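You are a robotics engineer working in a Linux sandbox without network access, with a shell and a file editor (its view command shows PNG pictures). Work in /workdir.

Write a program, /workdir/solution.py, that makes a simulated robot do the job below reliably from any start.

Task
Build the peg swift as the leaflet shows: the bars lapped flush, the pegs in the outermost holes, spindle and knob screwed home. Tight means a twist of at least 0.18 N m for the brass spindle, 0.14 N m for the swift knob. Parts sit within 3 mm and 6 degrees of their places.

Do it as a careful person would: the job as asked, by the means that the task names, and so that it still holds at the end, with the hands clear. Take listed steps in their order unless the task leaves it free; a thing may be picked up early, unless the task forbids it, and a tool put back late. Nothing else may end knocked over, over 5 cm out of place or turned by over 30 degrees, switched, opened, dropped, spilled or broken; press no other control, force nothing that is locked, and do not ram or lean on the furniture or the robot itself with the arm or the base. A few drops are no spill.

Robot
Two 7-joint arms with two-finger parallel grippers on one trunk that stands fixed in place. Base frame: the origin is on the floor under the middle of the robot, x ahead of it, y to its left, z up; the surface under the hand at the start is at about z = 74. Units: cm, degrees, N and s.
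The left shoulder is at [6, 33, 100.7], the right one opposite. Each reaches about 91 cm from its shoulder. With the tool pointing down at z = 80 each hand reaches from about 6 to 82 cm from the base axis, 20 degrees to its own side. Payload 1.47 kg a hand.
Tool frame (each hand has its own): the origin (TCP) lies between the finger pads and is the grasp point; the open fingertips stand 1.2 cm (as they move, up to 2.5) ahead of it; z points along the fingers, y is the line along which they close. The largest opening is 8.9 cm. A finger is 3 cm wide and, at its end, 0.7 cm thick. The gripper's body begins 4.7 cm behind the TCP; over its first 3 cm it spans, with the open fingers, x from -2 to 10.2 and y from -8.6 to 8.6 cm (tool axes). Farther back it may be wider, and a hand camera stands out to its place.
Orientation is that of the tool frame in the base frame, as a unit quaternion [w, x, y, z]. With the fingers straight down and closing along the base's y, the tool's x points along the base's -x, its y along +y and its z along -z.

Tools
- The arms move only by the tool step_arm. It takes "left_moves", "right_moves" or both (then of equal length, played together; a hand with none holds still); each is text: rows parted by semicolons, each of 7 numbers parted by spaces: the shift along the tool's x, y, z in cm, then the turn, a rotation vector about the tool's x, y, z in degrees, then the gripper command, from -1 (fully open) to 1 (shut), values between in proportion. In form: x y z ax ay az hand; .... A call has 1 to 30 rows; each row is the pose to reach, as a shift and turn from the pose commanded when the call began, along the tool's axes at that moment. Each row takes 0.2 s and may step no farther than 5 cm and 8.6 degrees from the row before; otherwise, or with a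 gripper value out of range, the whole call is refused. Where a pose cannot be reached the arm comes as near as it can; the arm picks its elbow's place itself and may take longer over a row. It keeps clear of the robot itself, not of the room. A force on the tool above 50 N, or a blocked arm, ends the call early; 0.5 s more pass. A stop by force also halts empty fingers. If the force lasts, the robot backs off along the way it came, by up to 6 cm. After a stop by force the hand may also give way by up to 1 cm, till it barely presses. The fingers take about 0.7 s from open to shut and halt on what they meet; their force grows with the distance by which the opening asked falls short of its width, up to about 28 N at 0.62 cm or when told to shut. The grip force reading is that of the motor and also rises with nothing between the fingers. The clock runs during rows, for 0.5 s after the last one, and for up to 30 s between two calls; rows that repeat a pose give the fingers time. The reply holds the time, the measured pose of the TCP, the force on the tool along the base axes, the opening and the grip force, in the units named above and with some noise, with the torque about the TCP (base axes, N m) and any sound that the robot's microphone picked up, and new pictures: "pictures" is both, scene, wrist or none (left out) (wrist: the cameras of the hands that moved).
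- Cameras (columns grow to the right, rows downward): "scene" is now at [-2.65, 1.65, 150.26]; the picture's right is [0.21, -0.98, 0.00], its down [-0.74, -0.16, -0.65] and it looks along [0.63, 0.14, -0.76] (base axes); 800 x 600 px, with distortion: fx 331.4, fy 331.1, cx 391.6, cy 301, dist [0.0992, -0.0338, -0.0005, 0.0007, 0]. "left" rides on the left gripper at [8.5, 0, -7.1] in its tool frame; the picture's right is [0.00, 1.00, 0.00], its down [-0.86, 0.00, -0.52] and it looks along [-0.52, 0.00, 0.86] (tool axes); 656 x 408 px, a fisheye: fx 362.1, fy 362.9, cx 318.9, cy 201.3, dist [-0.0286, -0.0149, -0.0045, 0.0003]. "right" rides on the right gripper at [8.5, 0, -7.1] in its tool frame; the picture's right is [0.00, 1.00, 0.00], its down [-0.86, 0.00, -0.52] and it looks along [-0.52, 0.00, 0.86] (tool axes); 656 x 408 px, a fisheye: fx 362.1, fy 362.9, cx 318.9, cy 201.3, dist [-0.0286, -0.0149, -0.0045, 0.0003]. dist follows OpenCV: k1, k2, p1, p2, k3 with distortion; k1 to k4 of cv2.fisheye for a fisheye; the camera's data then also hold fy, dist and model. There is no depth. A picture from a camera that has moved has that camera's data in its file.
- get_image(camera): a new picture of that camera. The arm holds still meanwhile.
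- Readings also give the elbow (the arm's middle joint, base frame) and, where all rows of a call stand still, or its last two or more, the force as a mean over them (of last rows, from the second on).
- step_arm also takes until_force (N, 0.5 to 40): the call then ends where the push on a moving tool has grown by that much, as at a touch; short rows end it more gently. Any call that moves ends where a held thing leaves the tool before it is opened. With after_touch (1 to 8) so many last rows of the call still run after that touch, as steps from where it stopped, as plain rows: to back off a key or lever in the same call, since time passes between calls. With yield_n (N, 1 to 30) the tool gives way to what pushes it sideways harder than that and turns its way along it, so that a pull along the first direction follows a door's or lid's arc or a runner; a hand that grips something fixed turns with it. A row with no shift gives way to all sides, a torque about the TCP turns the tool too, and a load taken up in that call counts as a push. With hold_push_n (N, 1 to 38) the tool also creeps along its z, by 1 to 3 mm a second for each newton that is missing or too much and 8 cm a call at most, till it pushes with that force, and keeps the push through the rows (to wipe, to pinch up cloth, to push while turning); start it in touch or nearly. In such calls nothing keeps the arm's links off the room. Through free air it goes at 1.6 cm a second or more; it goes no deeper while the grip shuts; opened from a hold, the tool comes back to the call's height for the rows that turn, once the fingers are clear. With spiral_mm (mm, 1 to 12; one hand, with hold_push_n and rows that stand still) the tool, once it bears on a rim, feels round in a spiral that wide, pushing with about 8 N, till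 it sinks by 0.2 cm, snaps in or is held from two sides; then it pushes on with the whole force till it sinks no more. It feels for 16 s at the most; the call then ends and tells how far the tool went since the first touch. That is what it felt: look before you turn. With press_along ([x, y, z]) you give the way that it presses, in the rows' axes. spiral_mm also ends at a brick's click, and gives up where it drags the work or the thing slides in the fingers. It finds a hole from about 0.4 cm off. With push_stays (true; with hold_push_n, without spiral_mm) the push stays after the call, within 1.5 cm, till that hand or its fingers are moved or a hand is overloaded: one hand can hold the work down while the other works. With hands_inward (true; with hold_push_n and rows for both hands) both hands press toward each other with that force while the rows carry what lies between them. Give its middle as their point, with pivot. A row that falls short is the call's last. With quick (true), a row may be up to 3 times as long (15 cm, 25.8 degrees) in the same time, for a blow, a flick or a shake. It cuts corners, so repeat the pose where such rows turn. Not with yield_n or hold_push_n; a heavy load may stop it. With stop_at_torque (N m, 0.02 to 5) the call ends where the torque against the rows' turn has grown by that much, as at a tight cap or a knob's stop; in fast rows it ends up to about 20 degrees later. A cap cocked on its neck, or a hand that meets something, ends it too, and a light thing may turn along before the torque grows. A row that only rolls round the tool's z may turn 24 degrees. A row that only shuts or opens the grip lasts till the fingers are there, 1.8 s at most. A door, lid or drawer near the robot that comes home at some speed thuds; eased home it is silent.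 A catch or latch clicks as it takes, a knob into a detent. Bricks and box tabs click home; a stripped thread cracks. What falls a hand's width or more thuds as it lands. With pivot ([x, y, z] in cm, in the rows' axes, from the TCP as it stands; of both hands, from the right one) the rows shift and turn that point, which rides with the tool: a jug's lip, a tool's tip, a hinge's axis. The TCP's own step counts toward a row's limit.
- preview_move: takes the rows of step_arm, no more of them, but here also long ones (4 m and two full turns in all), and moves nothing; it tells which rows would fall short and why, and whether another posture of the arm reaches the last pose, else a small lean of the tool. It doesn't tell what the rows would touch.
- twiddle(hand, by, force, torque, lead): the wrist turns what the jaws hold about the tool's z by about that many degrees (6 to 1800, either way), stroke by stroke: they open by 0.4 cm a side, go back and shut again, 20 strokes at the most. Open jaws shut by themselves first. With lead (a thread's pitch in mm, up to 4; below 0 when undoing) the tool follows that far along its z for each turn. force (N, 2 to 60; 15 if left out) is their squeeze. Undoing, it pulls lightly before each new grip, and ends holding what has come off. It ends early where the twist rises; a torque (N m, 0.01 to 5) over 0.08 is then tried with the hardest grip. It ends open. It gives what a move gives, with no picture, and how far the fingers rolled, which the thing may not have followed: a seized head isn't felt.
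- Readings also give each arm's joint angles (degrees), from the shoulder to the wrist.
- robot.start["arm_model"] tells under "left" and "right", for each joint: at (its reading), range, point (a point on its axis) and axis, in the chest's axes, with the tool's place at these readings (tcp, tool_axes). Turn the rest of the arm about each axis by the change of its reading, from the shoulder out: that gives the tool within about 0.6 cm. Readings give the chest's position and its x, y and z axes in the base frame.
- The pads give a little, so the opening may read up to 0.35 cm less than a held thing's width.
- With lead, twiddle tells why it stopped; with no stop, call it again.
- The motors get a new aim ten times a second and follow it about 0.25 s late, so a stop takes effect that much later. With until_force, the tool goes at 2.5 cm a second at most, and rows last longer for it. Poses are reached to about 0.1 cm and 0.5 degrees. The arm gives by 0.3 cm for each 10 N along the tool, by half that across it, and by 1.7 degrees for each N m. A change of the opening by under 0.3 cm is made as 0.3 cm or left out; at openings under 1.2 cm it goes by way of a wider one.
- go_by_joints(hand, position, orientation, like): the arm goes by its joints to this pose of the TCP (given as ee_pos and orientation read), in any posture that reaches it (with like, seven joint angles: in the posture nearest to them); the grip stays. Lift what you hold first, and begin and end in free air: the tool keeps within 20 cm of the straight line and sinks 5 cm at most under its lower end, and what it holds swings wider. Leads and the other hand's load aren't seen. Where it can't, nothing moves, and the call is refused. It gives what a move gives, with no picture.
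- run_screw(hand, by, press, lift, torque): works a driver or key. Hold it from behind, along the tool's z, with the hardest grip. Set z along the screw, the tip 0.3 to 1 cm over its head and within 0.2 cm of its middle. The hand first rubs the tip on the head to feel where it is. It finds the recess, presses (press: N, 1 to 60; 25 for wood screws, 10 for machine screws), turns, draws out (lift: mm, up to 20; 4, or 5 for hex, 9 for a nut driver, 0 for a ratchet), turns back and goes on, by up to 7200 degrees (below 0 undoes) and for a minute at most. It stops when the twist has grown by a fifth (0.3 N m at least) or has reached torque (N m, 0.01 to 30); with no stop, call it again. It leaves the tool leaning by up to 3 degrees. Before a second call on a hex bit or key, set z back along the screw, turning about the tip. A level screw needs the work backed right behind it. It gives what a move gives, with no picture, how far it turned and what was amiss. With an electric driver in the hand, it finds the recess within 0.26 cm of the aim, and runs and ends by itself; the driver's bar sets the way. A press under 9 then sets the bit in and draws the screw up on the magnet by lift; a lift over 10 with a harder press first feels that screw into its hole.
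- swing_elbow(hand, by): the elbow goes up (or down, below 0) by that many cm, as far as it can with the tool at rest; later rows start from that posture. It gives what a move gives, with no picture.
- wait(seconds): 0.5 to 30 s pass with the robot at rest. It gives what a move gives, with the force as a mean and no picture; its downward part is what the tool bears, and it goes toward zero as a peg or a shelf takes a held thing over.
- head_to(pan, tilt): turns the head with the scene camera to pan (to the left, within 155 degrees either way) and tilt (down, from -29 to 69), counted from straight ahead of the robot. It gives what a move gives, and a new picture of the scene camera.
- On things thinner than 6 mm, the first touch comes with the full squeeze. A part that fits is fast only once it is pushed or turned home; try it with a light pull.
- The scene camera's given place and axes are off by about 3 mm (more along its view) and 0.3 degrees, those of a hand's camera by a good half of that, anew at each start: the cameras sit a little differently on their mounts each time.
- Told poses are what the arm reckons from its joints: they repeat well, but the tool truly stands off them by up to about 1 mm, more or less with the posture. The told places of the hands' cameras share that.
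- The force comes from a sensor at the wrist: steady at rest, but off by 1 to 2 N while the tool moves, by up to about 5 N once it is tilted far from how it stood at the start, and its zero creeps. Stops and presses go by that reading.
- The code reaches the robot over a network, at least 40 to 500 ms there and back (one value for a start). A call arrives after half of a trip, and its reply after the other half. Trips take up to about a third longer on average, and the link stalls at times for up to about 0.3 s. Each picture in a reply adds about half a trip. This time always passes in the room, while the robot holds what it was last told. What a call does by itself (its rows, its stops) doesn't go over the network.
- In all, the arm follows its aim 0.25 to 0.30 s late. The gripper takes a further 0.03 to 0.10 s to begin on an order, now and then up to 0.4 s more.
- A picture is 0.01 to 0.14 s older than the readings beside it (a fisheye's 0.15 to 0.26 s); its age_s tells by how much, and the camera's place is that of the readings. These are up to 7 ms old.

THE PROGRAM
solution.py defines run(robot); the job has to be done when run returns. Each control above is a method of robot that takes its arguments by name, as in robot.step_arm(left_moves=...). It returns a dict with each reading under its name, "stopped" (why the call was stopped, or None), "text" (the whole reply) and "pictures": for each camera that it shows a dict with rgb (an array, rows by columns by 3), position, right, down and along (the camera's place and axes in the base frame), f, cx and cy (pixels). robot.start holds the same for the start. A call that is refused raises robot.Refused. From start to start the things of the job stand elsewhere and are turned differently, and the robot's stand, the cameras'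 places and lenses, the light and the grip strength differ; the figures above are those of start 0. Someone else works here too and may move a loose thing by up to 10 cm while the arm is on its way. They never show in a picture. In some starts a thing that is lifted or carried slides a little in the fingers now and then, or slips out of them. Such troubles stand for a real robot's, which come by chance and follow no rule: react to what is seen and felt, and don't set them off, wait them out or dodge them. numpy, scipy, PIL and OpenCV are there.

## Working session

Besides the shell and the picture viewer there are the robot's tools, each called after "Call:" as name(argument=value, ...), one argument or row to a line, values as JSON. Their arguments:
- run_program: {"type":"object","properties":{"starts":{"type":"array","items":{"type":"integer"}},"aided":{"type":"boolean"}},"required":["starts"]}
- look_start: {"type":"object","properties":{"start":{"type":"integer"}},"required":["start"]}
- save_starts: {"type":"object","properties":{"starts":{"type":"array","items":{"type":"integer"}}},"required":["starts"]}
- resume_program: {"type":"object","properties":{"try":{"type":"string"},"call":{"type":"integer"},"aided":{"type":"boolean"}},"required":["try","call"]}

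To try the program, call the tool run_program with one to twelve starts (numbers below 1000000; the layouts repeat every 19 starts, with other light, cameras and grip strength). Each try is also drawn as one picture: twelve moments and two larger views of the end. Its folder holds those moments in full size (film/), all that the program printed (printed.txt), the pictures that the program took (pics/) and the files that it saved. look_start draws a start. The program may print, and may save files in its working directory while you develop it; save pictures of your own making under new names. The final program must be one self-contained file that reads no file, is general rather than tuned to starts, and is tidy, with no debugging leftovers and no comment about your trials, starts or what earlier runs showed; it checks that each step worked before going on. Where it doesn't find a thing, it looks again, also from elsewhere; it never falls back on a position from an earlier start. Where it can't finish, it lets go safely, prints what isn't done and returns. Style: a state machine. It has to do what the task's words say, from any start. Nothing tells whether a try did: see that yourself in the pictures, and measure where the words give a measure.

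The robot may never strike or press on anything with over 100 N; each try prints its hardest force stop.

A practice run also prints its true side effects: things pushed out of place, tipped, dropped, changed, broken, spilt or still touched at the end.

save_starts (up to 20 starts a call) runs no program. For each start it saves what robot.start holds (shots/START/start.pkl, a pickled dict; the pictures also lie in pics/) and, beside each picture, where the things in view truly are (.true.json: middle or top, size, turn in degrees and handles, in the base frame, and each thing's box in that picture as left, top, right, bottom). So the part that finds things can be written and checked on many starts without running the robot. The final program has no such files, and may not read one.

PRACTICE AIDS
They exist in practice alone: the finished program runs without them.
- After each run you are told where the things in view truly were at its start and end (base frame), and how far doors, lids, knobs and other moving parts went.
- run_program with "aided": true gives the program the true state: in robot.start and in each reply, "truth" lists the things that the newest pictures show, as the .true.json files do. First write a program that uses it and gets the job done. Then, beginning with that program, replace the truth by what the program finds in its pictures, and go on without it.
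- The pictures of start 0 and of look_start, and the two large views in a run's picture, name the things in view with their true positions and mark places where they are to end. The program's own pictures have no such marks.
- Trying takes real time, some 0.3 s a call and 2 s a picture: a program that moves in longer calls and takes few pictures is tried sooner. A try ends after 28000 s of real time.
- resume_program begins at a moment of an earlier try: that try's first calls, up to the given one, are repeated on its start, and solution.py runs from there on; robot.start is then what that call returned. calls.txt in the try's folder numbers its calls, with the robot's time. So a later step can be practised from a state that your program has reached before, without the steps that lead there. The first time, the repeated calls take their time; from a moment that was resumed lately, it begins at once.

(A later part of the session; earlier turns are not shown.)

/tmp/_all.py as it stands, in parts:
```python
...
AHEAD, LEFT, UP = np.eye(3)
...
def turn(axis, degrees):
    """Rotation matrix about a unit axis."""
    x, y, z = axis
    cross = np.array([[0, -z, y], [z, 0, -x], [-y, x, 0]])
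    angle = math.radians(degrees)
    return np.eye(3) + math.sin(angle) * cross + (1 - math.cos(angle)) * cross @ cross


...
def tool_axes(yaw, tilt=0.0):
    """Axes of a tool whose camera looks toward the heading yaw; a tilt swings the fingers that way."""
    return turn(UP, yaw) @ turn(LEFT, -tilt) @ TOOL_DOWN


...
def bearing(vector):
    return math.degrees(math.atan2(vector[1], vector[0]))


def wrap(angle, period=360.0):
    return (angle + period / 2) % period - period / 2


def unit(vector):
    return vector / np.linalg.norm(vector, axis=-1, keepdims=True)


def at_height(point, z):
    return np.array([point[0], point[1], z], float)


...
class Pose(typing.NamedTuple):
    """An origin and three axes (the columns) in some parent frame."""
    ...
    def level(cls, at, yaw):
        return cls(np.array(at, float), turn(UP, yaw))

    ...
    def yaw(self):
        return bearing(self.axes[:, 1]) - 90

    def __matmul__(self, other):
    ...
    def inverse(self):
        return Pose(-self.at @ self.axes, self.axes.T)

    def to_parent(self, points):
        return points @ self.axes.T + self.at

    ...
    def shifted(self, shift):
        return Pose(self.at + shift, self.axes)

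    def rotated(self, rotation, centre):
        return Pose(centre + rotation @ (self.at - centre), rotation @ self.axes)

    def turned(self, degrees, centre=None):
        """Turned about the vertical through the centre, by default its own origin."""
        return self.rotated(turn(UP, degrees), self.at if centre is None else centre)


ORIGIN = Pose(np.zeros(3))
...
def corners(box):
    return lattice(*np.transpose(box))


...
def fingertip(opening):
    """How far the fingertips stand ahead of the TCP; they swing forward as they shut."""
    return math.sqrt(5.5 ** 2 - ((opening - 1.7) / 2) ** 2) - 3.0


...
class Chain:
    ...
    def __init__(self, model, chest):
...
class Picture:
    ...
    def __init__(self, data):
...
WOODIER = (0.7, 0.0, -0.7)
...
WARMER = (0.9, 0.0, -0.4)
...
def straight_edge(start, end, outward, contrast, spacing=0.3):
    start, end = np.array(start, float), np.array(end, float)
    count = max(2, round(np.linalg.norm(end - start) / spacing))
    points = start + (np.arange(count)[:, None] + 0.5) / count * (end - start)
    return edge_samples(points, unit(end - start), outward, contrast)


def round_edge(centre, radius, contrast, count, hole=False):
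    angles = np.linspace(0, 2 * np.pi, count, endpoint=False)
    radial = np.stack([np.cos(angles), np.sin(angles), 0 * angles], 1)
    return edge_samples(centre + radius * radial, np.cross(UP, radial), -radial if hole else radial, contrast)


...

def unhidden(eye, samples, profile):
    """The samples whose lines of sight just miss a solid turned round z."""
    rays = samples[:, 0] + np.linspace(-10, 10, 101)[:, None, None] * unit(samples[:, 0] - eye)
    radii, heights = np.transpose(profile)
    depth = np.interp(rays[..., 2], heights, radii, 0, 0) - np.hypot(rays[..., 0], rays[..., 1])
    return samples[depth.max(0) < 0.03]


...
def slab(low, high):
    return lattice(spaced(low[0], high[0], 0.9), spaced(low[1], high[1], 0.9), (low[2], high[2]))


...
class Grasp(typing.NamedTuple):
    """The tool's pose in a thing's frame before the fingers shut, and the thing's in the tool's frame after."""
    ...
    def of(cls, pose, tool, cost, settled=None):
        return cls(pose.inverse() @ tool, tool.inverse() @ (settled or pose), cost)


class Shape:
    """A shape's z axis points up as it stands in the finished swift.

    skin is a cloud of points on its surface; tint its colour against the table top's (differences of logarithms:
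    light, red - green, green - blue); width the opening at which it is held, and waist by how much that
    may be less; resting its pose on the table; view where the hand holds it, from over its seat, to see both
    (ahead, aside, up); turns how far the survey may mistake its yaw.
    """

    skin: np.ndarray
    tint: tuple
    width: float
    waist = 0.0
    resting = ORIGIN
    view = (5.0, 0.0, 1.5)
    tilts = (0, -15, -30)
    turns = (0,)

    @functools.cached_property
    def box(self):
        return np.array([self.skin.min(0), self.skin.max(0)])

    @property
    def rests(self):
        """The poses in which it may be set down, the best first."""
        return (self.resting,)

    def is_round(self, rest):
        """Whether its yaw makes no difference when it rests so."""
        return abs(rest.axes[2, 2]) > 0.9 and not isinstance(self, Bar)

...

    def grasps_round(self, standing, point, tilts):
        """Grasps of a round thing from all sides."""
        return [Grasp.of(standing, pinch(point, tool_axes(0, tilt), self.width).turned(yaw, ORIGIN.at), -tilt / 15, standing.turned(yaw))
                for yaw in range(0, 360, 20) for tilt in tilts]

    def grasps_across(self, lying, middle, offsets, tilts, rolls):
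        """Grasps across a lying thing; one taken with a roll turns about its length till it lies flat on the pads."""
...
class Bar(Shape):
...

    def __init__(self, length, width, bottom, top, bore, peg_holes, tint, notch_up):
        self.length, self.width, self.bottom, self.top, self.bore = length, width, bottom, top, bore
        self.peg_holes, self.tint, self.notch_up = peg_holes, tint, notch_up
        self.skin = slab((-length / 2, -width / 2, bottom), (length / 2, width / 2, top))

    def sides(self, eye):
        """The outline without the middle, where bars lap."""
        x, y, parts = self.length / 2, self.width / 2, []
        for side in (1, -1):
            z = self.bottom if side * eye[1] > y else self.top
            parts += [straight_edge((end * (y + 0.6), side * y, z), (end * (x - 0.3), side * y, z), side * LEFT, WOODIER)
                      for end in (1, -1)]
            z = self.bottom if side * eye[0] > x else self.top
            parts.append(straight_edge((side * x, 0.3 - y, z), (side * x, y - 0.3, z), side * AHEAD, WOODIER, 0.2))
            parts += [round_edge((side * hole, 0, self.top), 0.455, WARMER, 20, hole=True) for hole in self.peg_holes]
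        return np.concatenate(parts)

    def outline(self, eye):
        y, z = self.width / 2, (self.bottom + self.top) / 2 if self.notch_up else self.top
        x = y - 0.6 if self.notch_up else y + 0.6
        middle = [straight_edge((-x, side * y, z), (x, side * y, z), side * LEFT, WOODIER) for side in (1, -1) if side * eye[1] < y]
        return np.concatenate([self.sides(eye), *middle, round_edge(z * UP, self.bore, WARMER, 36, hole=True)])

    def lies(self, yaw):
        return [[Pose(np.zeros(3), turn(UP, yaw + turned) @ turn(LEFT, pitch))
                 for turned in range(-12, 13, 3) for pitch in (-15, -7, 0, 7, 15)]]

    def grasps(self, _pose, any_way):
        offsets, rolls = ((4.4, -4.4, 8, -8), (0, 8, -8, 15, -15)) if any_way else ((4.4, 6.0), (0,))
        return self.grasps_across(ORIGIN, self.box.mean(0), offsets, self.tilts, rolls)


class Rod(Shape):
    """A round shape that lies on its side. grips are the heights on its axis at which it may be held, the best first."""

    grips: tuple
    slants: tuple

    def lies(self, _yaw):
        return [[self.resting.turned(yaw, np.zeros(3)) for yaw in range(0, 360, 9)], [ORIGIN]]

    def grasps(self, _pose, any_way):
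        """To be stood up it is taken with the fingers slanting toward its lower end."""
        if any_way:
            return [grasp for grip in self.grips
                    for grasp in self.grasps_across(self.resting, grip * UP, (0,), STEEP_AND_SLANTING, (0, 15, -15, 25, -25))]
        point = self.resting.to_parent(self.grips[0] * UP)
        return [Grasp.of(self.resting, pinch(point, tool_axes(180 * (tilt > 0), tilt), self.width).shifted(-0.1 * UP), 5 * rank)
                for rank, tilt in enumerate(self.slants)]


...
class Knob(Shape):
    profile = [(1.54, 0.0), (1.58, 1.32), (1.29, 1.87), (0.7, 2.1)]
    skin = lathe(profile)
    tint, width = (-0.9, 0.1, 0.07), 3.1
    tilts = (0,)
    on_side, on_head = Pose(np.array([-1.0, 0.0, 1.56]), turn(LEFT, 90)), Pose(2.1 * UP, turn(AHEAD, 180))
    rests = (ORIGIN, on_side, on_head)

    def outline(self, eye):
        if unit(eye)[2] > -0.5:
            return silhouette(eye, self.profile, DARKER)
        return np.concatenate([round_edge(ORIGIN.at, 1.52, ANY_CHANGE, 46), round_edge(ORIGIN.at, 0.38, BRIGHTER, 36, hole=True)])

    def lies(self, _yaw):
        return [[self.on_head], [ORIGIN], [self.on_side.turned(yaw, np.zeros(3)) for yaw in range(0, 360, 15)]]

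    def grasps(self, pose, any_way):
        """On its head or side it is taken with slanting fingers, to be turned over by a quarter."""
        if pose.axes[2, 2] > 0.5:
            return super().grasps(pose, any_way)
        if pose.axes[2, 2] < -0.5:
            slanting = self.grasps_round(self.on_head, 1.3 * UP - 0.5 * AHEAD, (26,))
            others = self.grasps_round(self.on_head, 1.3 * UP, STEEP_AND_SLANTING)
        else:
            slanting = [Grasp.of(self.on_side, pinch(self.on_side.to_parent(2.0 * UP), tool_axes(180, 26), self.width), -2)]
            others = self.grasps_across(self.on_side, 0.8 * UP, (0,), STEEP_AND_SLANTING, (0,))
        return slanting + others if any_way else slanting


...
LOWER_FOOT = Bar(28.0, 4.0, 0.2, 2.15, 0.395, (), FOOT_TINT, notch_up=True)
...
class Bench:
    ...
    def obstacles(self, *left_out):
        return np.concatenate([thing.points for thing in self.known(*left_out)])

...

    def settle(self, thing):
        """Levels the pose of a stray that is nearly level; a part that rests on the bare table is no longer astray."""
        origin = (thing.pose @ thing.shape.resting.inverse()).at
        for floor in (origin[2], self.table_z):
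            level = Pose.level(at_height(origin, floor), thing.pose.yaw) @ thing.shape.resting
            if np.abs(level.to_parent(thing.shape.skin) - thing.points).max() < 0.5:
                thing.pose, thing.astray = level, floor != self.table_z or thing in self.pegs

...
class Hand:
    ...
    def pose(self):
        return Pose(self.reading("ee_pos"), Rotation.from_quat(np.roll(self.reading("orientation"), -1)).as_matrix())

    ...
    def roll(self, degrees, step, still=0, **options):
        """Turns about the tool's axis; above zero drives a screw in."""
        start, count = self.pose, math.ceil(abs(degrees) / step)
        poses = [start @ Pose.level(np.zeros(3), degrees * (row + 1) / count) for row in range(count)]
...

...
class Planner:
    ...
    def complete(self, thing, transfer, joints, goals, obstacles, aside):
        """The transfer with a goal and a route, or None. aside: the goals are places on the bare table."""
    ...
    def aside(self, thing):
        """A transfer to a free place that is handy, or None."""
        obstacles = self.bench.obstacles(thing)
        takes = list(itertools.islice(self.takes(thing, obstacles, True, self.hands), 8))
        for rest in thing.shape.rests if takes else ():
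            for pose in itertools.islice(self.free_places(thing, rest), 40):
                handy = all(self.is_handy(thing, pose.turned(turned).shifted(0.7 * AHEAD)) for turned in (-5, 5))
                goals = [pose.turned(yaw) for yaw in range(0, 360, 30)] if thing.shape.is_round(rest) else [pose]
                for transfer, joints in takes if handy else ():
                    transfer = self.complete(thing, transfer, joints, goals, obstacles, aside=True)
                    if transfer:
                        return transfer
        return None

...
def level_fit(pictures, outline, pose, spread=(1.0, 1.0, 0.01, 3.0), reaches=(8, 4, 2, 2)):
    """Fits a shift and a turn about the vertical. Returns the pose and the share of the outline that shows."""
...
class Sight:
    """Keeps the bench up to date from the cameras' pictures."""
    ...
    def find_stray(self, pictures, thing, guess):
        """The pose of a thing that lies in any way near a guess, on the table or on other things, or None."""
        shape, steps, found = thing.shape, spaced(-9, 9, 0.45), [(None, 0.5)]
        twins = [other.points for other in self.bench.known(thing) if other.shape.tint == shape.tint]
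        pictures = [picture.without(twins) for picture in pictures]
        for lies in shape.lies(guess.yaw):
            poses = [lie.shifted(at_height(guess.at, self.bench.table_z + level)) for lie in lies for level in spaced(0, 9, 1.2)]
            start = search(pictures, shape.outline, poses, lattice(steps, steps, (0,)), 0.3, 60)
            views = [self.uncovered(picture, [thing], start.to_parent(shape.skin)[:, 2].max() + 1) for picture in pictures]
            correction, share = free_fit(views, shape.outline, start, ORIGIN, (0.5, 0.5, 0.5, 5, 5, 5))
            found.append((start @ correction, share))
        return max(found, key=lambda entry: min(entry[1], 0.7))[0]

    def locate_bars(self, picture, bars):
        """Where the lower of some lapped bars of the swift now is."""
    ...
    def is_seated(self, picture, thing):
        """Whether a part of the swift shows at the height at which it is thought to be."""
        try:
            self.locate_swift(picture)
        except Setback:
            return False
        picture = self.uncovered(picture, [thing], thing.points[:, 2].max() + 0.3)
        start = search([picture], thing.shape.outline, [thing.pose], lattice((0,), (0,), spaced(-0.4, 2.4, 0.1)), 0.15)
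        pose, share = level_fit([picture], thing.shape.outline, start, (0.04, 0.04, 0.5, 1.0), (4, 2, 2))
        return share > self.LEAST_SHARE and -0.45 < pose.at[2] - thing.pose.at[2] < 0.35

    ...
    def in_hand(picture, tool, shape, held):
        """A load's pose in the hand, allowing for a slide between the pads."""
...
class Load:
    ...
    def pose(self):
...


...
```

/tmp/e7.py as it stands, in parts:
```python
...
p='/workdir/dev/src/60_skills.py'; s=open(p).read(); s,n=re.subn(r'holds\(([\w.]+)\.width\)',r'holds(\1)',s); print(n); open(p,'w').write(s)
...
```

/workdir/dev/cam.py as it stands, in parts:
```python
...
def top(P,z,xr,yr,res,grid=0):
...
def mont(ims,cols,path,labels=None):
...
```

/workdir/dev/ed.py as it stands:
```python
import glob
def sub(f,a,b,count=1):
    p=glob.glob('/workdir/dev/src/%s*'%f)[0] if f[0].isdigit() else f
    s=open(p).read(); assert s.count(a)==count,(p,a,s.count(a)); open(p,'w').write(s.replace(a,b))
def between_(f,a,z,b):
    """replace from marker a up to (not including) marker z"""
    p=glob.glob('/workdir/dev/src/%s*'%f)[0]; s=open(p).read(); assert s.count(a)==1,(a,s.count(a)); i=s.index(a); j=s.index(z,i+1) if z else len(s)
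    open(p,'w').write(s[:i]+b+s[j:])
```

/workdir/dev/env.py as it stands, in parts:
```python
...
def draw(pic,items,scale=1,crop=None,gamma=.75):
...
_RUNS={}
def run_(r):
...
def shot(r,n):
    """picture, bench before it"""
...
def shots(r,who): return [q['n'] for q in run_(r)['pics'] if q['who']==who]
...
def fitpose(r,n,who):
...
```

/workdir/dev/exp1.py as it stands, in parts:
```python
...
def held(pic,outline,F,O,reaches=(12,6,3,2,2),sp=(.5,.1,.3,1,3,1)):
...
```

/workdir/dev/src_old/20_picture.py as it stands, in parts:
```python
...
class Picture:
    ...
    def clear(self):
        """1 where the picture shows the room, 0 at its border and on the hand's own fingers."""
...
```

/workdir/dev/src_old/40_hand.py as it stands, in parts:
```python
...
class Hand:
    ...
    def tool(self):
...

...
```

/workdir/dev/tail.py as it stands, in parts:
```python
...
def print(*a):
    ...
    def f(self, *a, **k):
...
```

View /tmp/a.png

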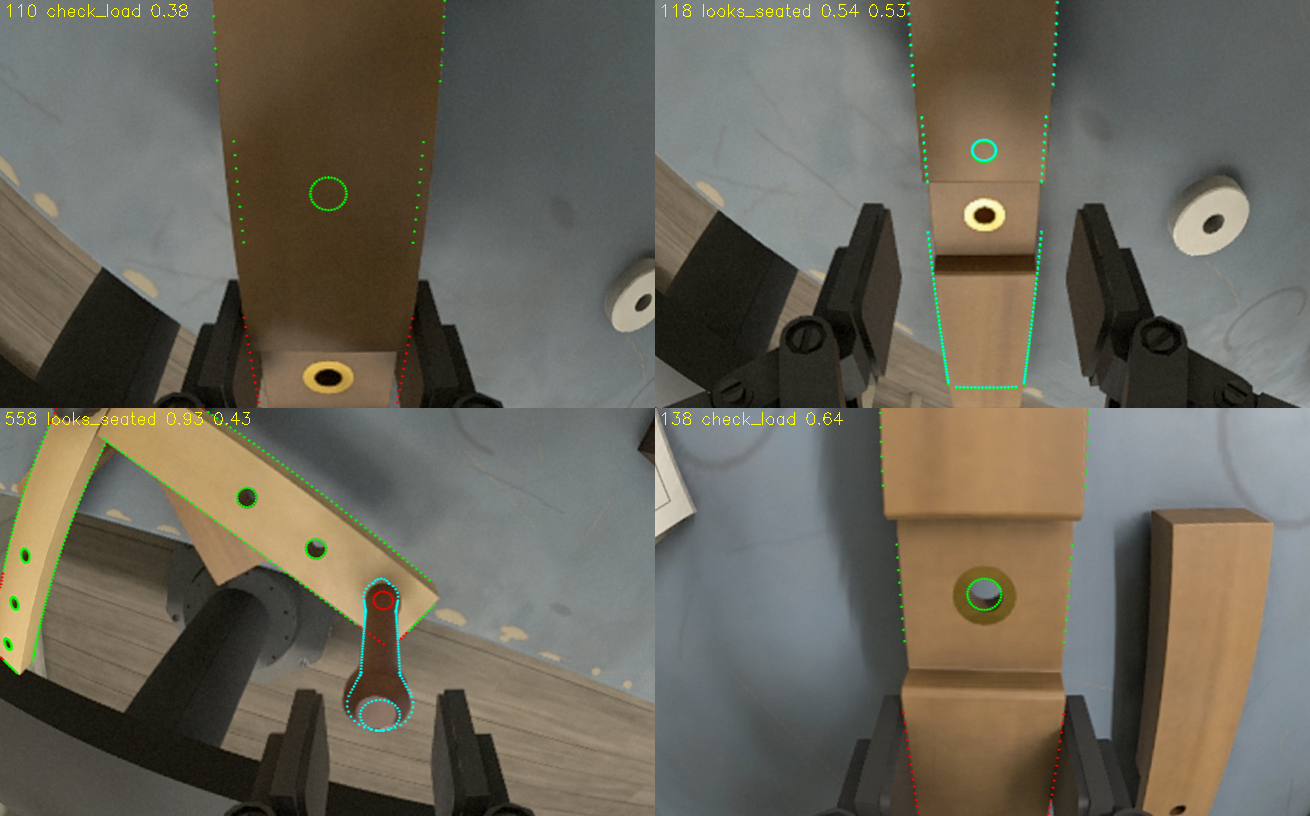

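```bash
cd /workdir && python - <<'E'
exec(open('/workdir/dev/ed.py').read())
sub('10','''        return bearing(self.axes[:, 1]) - 90
''','''        return bearing(self.axes[:, 1]) - 90 if abs(self.axes[2, 1]) < 0.9 else bearing(self.axes[:, 0])
''')
sub('25','''def unhidden(eye, samples, profile):''','''def block_outline(eye, box, contrast):
    """The outline of a box given by two opposite corners, stopping short of its corners."""
    middle, half, parts = box.mean(0), (box[1] - box[0]) / 2, []
    for axis, *signs in itertools.product(range(3), (1, -1), (1, -1)):
        along, *normals = np.roll(np.eye(3), -axis, 0) * np.c_[[1, *signs]]
        if sum((eye - middle - normal * half) @ normal > 0 for normal in normals) == 1:
            centre, reach = middle + sum(normals) * half, along * (half - 0.3)
            parts.append(straight_edge(centre - reach, centre + reach, sum(normals), contrast, 0.2 if axis else 0.3))
    return np.concatenate(parts)


def unhidden(eye, samples, profile):''')
between_('30','''    def __init__(self, length, width, bottom, top, bore, peg_holes, tint, notch_up):''','''

class Rod(Shape):''','''    def __init__(self, length, width, bottom, top, bore, peg_holes, tint, notch_up):
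        self.length, self.width, self.top, self.bore, self.peg_holes, self.tint = length, width, top, bore, peg_holes, tint
        self.skin = slab((-length / 2, -width / 2, bottom), (length / 2, width / 2, top))
        self.waist = width - (top - bottom)
        low, high = sorted(((bottom + top) / 2, bottom if notch_up else top))
        self.lap = np.array([(0.3 - width / 2, -width / 2, low), (width / 2 - 0.3, width / 2, high)])
        self.on_edge = {side: Pose(width / 2 * UP, turn(AHEAD, 90 * side)) for side in (1, -1)}

    def holes(self, eye):
        face = int(eye[2] > 0)
        rims = [round_edge((end * x, 0, self.box[face, 2]), 0.455, WARMER, 20, hole=True) for x in self.peg_holes for end in (1, -1)]
        rims = np.concatenate([round_edge(self.lap[face, 2] * UP, self.bore, WARMER, 36, hole=True), *rims])
        return rims[np.abs(unit(eye - rims[:, 0])[:, 2]) > 0.35]

    def outline(self, eye):
        ends, lap = (block_outline(eye, box, WOODIER) for box in (self.box, self.lap))
        return np.concatenate([ends[np.abs(ends[:, 0, 0]) > self.width / 2 + 0.6], lap[lap[:, 1, 0] > 0.5], self.holes(eye)])

    def sides(self, eye):
        """The outline without the middle, where bars lap."""
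        samples = self.outline(eye)
        return samples[np.abs(samples[:, 0, 0]) > self.width / 2]

    def lies(self, yaw):
        turns = [Pose.level(ORIGIN.at, yaw + turned) for turned in range(-12, 13, 3)]
        flat = [turned @ Pose(ORIGIN.at, turn(LEFT, pitch)) for turned in turns for pitch in (-15, -7, 0, 7, 15)]
        return [flat] + [[turned @ on_edge for turned in turns] for on_edge in self.on_edge.values()]

    def grasps(self, pose, any_way):
        """On its edge it is taken by its faces, near the top."""
        if abs(pose.axes[2, 1]) > 0.8:
            on_edge, height = self.on_edge[round(pose.axes[2, 1])], self.width - 1.4 + fingertip(self.top)
            return [Grasp.of(on_edge, Pose(at_height(on_edge.to_parent(self.box.mean(0) + offset * AHEAD), height), tool_axes(yaw, tilt)),
                             -tilt / 15) for yaw in (0, 180) for offset in (4.4, -4.4) for tilt in self.tilts if any_way]
        offsets, rolls = ((4.4, -4.4, 8, -8), (0, 8, -8, 15, -15)) if any_way else ((4.4, 6.0), (0,))
        return self.grasps_across(ORIGIN, self.box.mean(0), offsets, self.tilts, rolls)

    def releases(self, pose, held):
        """Held by its faces it is leant over so far that it settles flat."""
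        side = -round(held.axes[2, 1])
        return [pose @ ORIGIN.rotated(turn(AHEAD, 50 * side), self.box[0] * (0, side, 1)).shifted(-abs(side) * self.box[0, 2] * UP)]
''')
sub('30','''    def grasps_round(self, standing, point, tilts):''','''    def releases(self, pose, _held):
        """The poses in which it may be let go, so as to come to rest in a pose."""
        return [pose.turned(yaw) for yaw in range(0, 360, 30)] if self.is_round(pose) else [pose]

    def grasps_round(self, standing, point, tilts):''')
sub('50','''                goals = [pose.turned(yaw) for yaw in range(0, 360, 30)] if thing.shape.is_round(rest) else [pose]
                for transfer, joints in takes if handy else ():
                    transfer = self.complete(thing, transfer, joints, goals, obstacles, aside=True)
''','''                for transfer, joints in takes if handy else ():
                    goals = thing.shape.releases(pose, transfer.grasp.held)
                    transfer = self.complete(thing, transfer, joints, goals, obstacles, aside=True)
''')
sub('30','''    (ahead, aside, up); turns how far the survey may mistake its yaw.
''','''    (ahead, aside, up); turns how far the survey may mistake its yaw; sure_share how much of an outline has to show
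    for the later ways to lie to be ruled out.
''')
sub('30','''    turns = (0,)

''','''    turns = (0,)
    sure_share = 1.0

''')
sub('30','''    tilts = (0,)
    on_side''','''    tilts = (0,)
    sure_share = 0.7
    on_side''')
sub('60','''            found.append((start @ correction, share))
        return max(found, key=lambda entry: min(entry[1], 0.7))[0]
''','''            if self.bench.bears(thing, start @ correction):
                found.append((start @ correction, share))
        return max(found, key=lambda entry: min(entry[1], shape.sure_share))[0]
''')
sub('35','''    def settle(self, thing):''','''    def bears(self, thing, pose):
        """Whether a thing in a pose would touch the table or another thing."""
        points = pose.to_parent(thing.shape.skin)
        return points[:, 2].min() < self.table_z + 0.8 or spatial.KDTree(self.obstacles(thing)).query(points)[0].min() < 1.2

    def settle(self, thing):''')
sub('60','-0.45 < pose.at[2] - thing.pose.at[2] < 0.35','-0.7 < pose.at[2] - thing.pose.at[2] < 0.35')
E
grep -n "\.bottom\|notch_up" dev/src/*.py dev/tail.py
cat > /tmp/t1.py <<'E'
exec(open('/workdir/dev/env.py').read())
# on-edge detection
r='036_start40'
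for ns in ((149,151),(160,162),(182,184),(117,119)):
    pics=[shot(r,n)[0] for n in ns]; b=shot(r,ns[0])[1]; S=Sight(None,b,[])
    off=free_fit
    def free_fit(*a):
        o=off(*a); p=a[2]@o[0]; print('  ',o[1].round(2) if o[1] else 0,p.at,p.yaw,p.axes[2]); return o
    t0=time.time(); p=S.find_stray(pics,b.lower_foot,b.lower_foot.pose); free_fit=off; print(ns,p.at,p.axes[:,2],time.time()-t0)
    if ns[0]==149: mont([draw(q,[(LOWER_FOOT.outline,p)]) for q in pics],2,'/tmp/a.png')
E
python /tmp/t1.py
```

```text
dev/src/30_parts.py:105:    def __init__(self, length, width, bottom, top, bore, peg_holes, tint, notch_up):
dev/src/30_parts.py:109:        low, high = sorted(((bottom + top) / 2, bottom if notch_up else top))
dev/src/30_parts.py:269:LOWER_FOOT = Bar(28.0, 4.0, 0.2, 2.15, 0.395, (), FOOT_TINT, notch_up=True)
dev/src/30_parts.py:270:UPPER_FOOT = Bar(28.0, 4.0, 0.2, 2.15, 0.43, (), FOOT_TINT, notch_up=False)
dev/src/30_parts.py:271:LOWER_ARM = Bar(42.0, 3.6, 0.03, 1.78, 0.535, (11.0, 15.0, PEG_RADIUS), ARM_TINT, notch_up=True)
dev/src/30_parts.py:272:UPPER_ARM = Bar(42.0, 3.6, 0.03, 1.78, 0.535, (11.0, 15.0, PEG_RADIUS), ARM_TINT, notch_up=False)
   0.42 [56.57  5.66 75.98] -179.93133973885872 [ 0.   -0.08  1.  ]
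   0.87 [56.56  3.34 76.09] -179.90526611048477 [ 0.  1. -0.]
   0.96 [56.56  5.69 76.08] -179.9062037001212 [ 0. -1.  0.]
(149, 151) [56.56  5.69 76.08] [ 0. -1.  0.] 17.47516894340515
   0.38 [56.54  3.37 76.01] -0.09508970975704756 [ 0.01 -0.08  1.  ]
   0.96 [56.59  5.7  76.09] 0.05533722418359751 [ 0.  1. -0.]
   0.87 [56.59  3.35 76.08] 0.055115674351629784 [ 0. -1.  0.]
(160, 162) [56.59  5.7  76.09] [ 0. -1. -0.] 15.732558250427246
   0.32 [55.25  4.4  75.52] -179.84670811851444 [-0.23 -0.4   0.89]
   0.24 [55.66  3.41 78.06] 177.741634582914 [ 0.06  1.   -0.07]
   0.45 [60.97  5.43 76.06] -179.98256416953714 [-0.   -0.99  0.13]Traceback (most recent call last):
  File "/tmp/t1.py", line 9, in <module>
    t0=time.time(); p=S.find_stray(pics,b.lower_foot,b.lower_foot.pose); free_fit=off; print(ns,p.at,p.axes[:,2],time.time()-t0)
                                                                                                ^^^^
AttributeError: 'NoneType' object has no attribute 'at'
```

View /tmp/a.png

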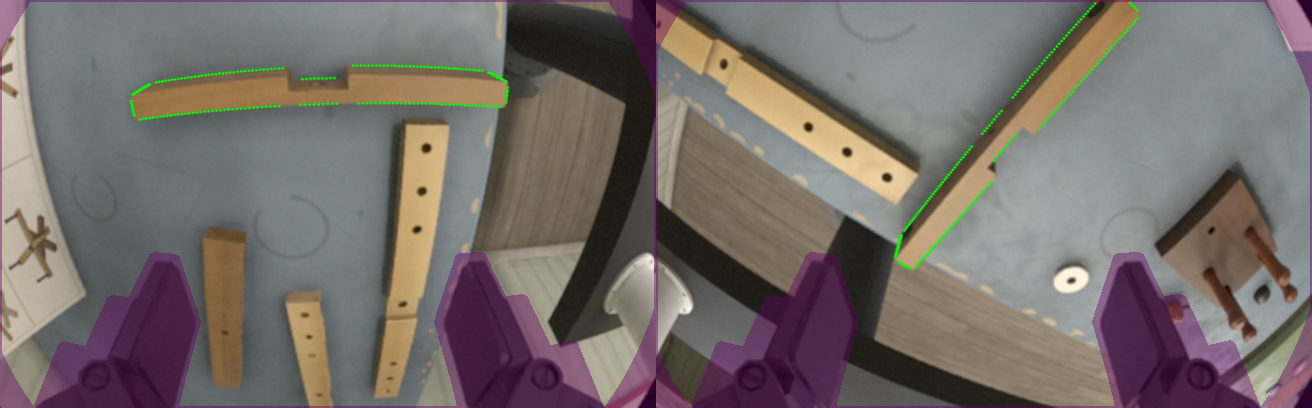

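```bash
cd /workdir && python - <<'E'
exec(open('/workdir/dev/ed.py').read())
sub('30','''        return [pose @ ORIGIN.rotated(turn(AHEAD, 50 * side), self.box[0] * (0, side, 1)).shifted(-abs(side) * self.box[0, 2] * UP)]
''','''        return [pose @ ORIGIN.rotated(turn(AHEAD, 50 * side), -side * self.width / 2 * LEFT)]
''')
E
cat > /tmp/t2.py <<'E'
exec(open('/workdir/dev/env.py').read())
import collections
R=collections.defaultdict(list)
for i in range(38,50):
    r='036_start%d'%i
    for n in shots(r,'check_load'):
        p,b=shot(r,n); t=p.thing
        if not isinstance(t.shape,Bar): continue
        old=p.tool.inverse()@fitpose(r,n,'in_hand'); new=Sight.in_hand(p,p.tool,t.shape,p.held)
        sh=[level_fit([p],t.shape.holes,p.tool@new.shifted(d*AHEAD),(0.2,0.2,0.05,0.3))[1] for d in (0,1.5,-1.5,2.5,5.5,-5.5)]
        R[t.name].append(np.r_[i,n,new.at-old.at,sh])
        if b.swift and any(f['n']==n and f['who']=='bars' for f in run_(r)['fits']):
            t.pose=p.tool@new; o=fitpose(r,n,'bars'); q=Sight(None,b,[]).locate_bars(p,b.top_bars); R['swift '+t.name].append(np.r_[i,n,q.at-o.at,wrap(q.yaw-o.yaw)])
    _RUNS.clear()
for k,v in R.items(): print(k); print(np.array(v))
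E
python /tmp/t2.py
```

```text
upper arm
[[ 38.    84.    -0.    -0.     0.     0.82   0.     0.     0.     0.     0.  ]
 [ 38.   473.     0.    -0.    -0.01   0.62   0.     0.     0.     0.     0.  ]
 [ 39.    82.    -0.     0.    -0.     0.79   0.     0.     0.     0.22   0.  ]
 [ 39.   402.     0.01  -0.    -0.     0.7    0.     0.     0.     0.     0.  ]
 [ 40.    54.     0.    -0.    -0.     0.8    0.     0.     0.     0.     0.  ]
 [ 41.    81.     0.     0.     0.     0.8    0.     0.     0.     0.     0.  ]
 [ 41.   377.     0.    -0.    -0.01   0.68   0.     0.     0.     0.     0.  ]
 [ 42.    55.     0.    -0.    -0.     0.8    0.     0.     0.     0.     0.  ]
 [ 42.   367.     0.01   0.    -0.02   0.62   0.     0.     0.     0.     0.  ]
 [ 43.    58.     0.    -0.     0.     0.79   0.     0.     0.     0.     0.  ]
 [ 43.   288.    -0.     0.     0.     0.68   0.     0.     0.     0.     0.  ]
 [ 44.    87.     0.     0.    -0.     0.8    0.     0.     0.     0.     0.  ]
 [ 44.   395.    -0.03  -0.01   0.03   0.71   0.     0.     0.     0.     0.  ]
 [ 45.   107.     0.     0.    -0.     0.82   0.     0.     0.     0.     0.  ]
 [ 45.   349.    -0.03  -0.01   0.05   0.68   0.     0.     0.     0.     0.  ]
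 [ 46.    55.     0.    -0.    -0.     0.8    0.     0.     0.     0.     0.  ]
 [ 46.   289.     0.     0.    -0.01   0.64   0.     0.     0.     0.     0.  ]
 [ 47.    79.     0.    -0.    -0.     0.8    0.     0.     0.     0.     0.  ]
 [ 47.   394.    -0.05  -0.03   0.12   0.59   0.     0.     0.     0.     0.  ]
 [ 48.    85.     0.     0.    -0.     0.8    0.     0.     0.     0.     0.  ]
 [ 48.   339.     0.     0.    -0.01   0.66   0.     0.     0.     0.     0.  ]
 [ 49.    85.     0.     0.    -0.     0.82   0.     0.     0.     0.     0.  ]
 [ 49.   398.     0.01  -0.    -0.01   0.7    0.     0.     0.     0.     0.  ]]
lower foot
[[ 38.   130.     0.    -0.    -0.     0.47   0.     0.     0.     0.     0.33]
 [ 39.   138.    -0.     0.    -0.01   0.53   0.19   0.     0.     0.     0.  ]
 [ 39.   160.     0.    -0.    -0.     0.47   0.     0.     0.     0.     0.  ]
 [ 41.   110.    -0.    -0.    -0.01   0.     0.     0.     0.     0.     0.  ]
 [ 42.   139.     0.     0.    -0.     0.72   0.     0.     0.     0.     0.  ]
 [ 43.    88.     0.    -0.    -0.     0.58   0.     0.     0.     0.     0.  ]
 [ 44.   196.    -0.    -0.    -0.     0.44   0.     0.     0.     0.     0.  ]
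 [ 45.   133.     0.     0.    -0.     0.56   0.     0.     0.     0.     0.  ]
 [ 46.    79.     0.    -0.    -0.01   0.56   0.     0.     0.     0.     0.  ]
 [ 47.   133.    -0.01  -0.     0.     0.53   0.     0.     0.     0.     0.  ]
 [ 48.   109.     0.     0.     0.     0.47   0.     0.     0.     0.     0.  ]
 [ 49.   134.    -0.     0.     0.     0.42   0.     0.     0.     0.     0.  ]]
upper foot
[[ 38.   164.     0.01  -0.    -0.     0.     0.     0.     0.     0.     1.  ]
 [ 38.   183.     0.    -0.    -0.     0.     0.     0.     0.     0.     0.  ]
 [ 38.   203.     0.14   0.    -0.03   0.     0.     0.     0.     0.     0.36]
 [ 38.   223.    -0.16  -0.     0.03   0.     0.     0.     0.     0.     0.  ]
 [ 38.   304.     0.01  -0.    -0.01   1.     0.     0.     0.     0.     0.  ]
 [ 39.   189.     0.    -0.     0.     0.78   0.     0.     0.     0.     0.  ]
 [ 41.   162.     0.    -0.    -0.     0.92   0.     0.     0.     0.     0.28]
 [ 42.   108.     0.02  -0.    -0.01   1.     0.     0.     0.     0.     0.  ]
 [ 42.   169.    -0.     0.    -0.     1.     0.     0.     0.     0.     0.33]
 [ 43.   117.     0.    -0.    -0.     1.     0.     0.     0.     0.     0.  ]
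 [ 44.   139.     0.    -0.     0.     1.     0.     0.     0.     0.     0.  ]
 [ 44.   221.     0.01  -0.    -0.     0.78   0.     0.     0.     0.     0.  ]
 [ 45.    58.    -0.02  -0.    -0.01   0.89   0.     0.     0.     0.     0.  ]
 [ 45.   163.     0.    -0.    -0.     0.78   0.     0.     0.     0.     0.  ]
 [ 46.   108.     0.     0.    -0.01   0.94   0.     0.     0.     0.     0.  ]
 [ 47.   162.     0.     0.    -0.01   0.89   0.     0.     0.     0.     0.  ]
 [ 48.   135.    -0.    -0.    -0.     0.81   0.     0.     0.     0.     0.  ]
 [ 49.   166.     0.    -0.     0.     0.89   0.     0.     0.     0.     0.25]]
swift upper foot
[[ 38.   164.    -0.     0.    -0.    -0.01]
 [ 38.   183.     0.    -0.01  -0.    -0.03]
 [ 38.   203.     0.     0.    -0.    -0.01]
 [ 38.   223.     0.    -0.     0.    -0.02]
 [ 38.   304.    -0.     0.    -0.    -0.01]
 [ 39.   189.    -0.    -0.    -0.     0.  ]
 [ 41.   162.     0.     0.    -0.    -0.01]
 [ 42.   169.    -0.     0.    -0.    -0.  ]
 [ 43.   117.    -0.     0.    -0.    -0.01]
 [ 44.   221.    -0.     0.    -0.    -0.01]
 [ 45.   163.     0.     0.    -0.    -0.02]
 [ 46.   108.     0.     0.    -0.    -0.02]
 [ 47.   162.    -0.    -0.     0.    -0.01]
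 [ 48.   135.     0.     0.01  -0.    -0.05]
 [ 49.   166.    -0.     0.    -0.     0.  ]]
lower arm
[[ 38.   276.     0.    -0.    -0.     0.82   0.     0.16   0.     0.     0.  ]
 [ 38.   446.     0.     0.    -0.     0.66   0.     0.     0.     0.     0.  ]
 [ 39.    56.     0.    -0.    -0.     0.82   0.     0.     0.     0.     0.  ]
 [ 39.   338.    -0.    -0.    -0.     0.66   0.     0.42   0.     0.     0.  ]
 [ 41.    55.    -0.    -0.     0.     0.75   0.18   0.15   0.     0.     0.  ]
 [ 41.   349.    -0.    -0.     0.     0.7    0.     0.26   0.     0.     0.  ]
 [ 42.   339.     0.     0.    -0.     0.73   0.     0.     0.     0.     0.  ]
 [ 43.   261.    -0.    -0.    -0.     0.73   0.27   0.     0.     0.     0.  ]
 [ 44.    58.     0.     0.    -0.     0.79   0.07   0.     0.     0.     0.  ]
 [ 44.   369.     0.    -0.    -0.01   0.62   0.     0.     0.     0.     0.  ]
 [ 45.    85.     0.    -0.    -0.     0.8    0.     0.     0.     0.     0.  ]
 [ 45.   313.    -0.     0.     0.     0.73   0.     0.     0.     0.     0.  ]
 [ 46.   263.     0.     0.    -0.     0.77   0.     0.19   0.     0.     0.22]
 [ 47.   365.    -0.     0.     0.     0.73   0.     0.25   0.     0.     0.  ]
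 [ 48.    58.    -0.     0.     0.     0.8    0.     0.33   0.     0.     0.  ]
 [ 48.   313.    -0.     0.     0.01   0.77   0.     0.25   0.     0.     0.  ]
 [ 49.    58.     0.     0.    -0.     0.71   0.16   0.     0.     0.     0.  ]
 [ 49.   338.     0.05   0.    -0.01   0.68   0.     0.     0.     0.     0.  ]]
swift lower arm
[[ 38.   446.    -0.01   0.    -0.     0.04]
 [ 39.   338.     0.06   0.24  -0.01   0.01]
 [ 41.   349.     0.    -0.     0.    -0.  ]
 [ 42.   339.    -0.     0.     0.     0.  ]
 [ 43.   261.     0.     0.01  -0.    -0.04]
 [ 44.   369.    -0.03  -0.05   0.    -0.  ]
 [ 45.   313.     0.    -0.    -0.    -0.  ]
 [ 46.   263.    -0.     0.     0.     0.  ]
 [ 47.   365.     0.    -0.    -0.    -0.01]
 [ 48.   313.    -0.    -0.    -0.     0.03]
 [ 49.   338.    -0.     0.     0.     0.  ]]
swift upper arm
[[ 38.   473.    -0.    -0.    -0.    -0.  ]
 [ 39.   402.    -0.     0.    -0.     0.  ]
 [ 41.   377.    -0.     0.    -0.    -0.  ]
 [ 42.   367.    -0.    -0.    -0.     0.01]
 [ 43.   288.    -0.    -0.    -0.     0.01]
 [ 44.   395.    -0.     0.    -0.    -0.  ]
 [ 45.   349.    -0.    -0.    -0.    -0.  ]
 [ 46.   289.    -0.     0.    -0.    -0.01]
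 [ 47.   394.    -0.    -0.    -0.     0.01]
 [ 48.   339.    -0.     0.     0.     0.  ]
 [ 49.   398.    -0.    -0.    -0.     0.  ]]
```

```bash
cd /workdir && grep -n -B4 -A4 "wiggle" runs/036_start{39,41,42,43,44,45,46,47,48,49}/verbose.txt | cut -c1-200; python dev/ov.py r036_start39 338 r036_start44 369 r036_start49 338 r036_start41 349 c=2 z=1 >/dev/null
```

```text
runs/036_start39/verbose.txt-125-   [335] grip lower arm left at [46.   36.07 74.03] yaw -100 z [ 0.  0. -1.] open 3.60 held [4.4  0.   2.72] goal (array([55.22,  5.06, 80.23]), array([0., 0., 1.]))
runs/036_start39/verbose.txt-126-   [338] fit in_hand share 0.77 -> [50.54  6.82 85.97] 69.9 moved [ 0.04 -0.01  0.05] [-0.09 -0.51 -0.09]
runs/036_start39/verbose.txt-127-   [338] fit bars share 0.73 -> [55.13  4.79 74.03] 75.4 
runs/036_start39/verbose.txt-128-   [345] feel left True tcp [53.68  0.54 85.5 ] load z 8.74
runs/036_start39/verbose.txt:129:   [346] wiggle 0.15 short 0.43 F [ 0.  -0.1 -1.6]
runs/036_start39/verbose.txt-130-   [348] feel left True tcp [53.67  0.54 82.88] load z 6.14
runs/036_start39/verbose.txt-131-   [351] fit bars share 0.96 -> [55.19  4.77 80.25] 70.3 
runs/036_start39/verbose.txt-132-   [351] fit is_seated share 0.95 -> [55.19  4.78 80.28] 70.3 
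runs/036_start39/verbose.txt-133-   [351] is_seated lower arm True rise 0.05
--
runs/036_start45/verbose.txt-112-   [310] grip lower arm left at [46.08 44.03 74.06] yaw -95 z [-0. -0. -1.] open 3.59 held [4.4  0.   2.72] goal (array([53.68,  6.51, 80.24]), array([0., 0., 1.]))
runs/036_start45/verbose.txt-113-   [313] fit in_hand share 0.82 -> [48.91  8.16 85.87] 69.8 moved [0.01 0.01 0.05] [-0.13 -0.13  0.08]
runs/036_start45/verbose.txt-114-   [313] fit bars share 0.97 -> [53.62  6.45 74.03] -135.1 
runs/036_start45/verbose.txt-115-   [321] feel left True tcp [52.06  2.19 84.91] load z 8.11
runs/036_start45/verbose.txt:116:   [322] wiggle 0.15 short -0.03 F [ 0.3 -0.2  2.2]
runs/036_start45/verbose.txt-117-   [324] feel left True tcp [52.08  2.18 82.96] load z 6.16
runs/036_start45/verbose.txt-118-   [327] fit bars share 0.93 -> [53.61  6.41 80.25] 70.1 
runs/036_start45/verbose.txt-119-   [327] fit is_seated share 0.93 -> [53.61  6.42 80.26] 70.1 
runs/036_start45/verbose.txt-120-   [327] is_seated lower arm True rise 0.02
```

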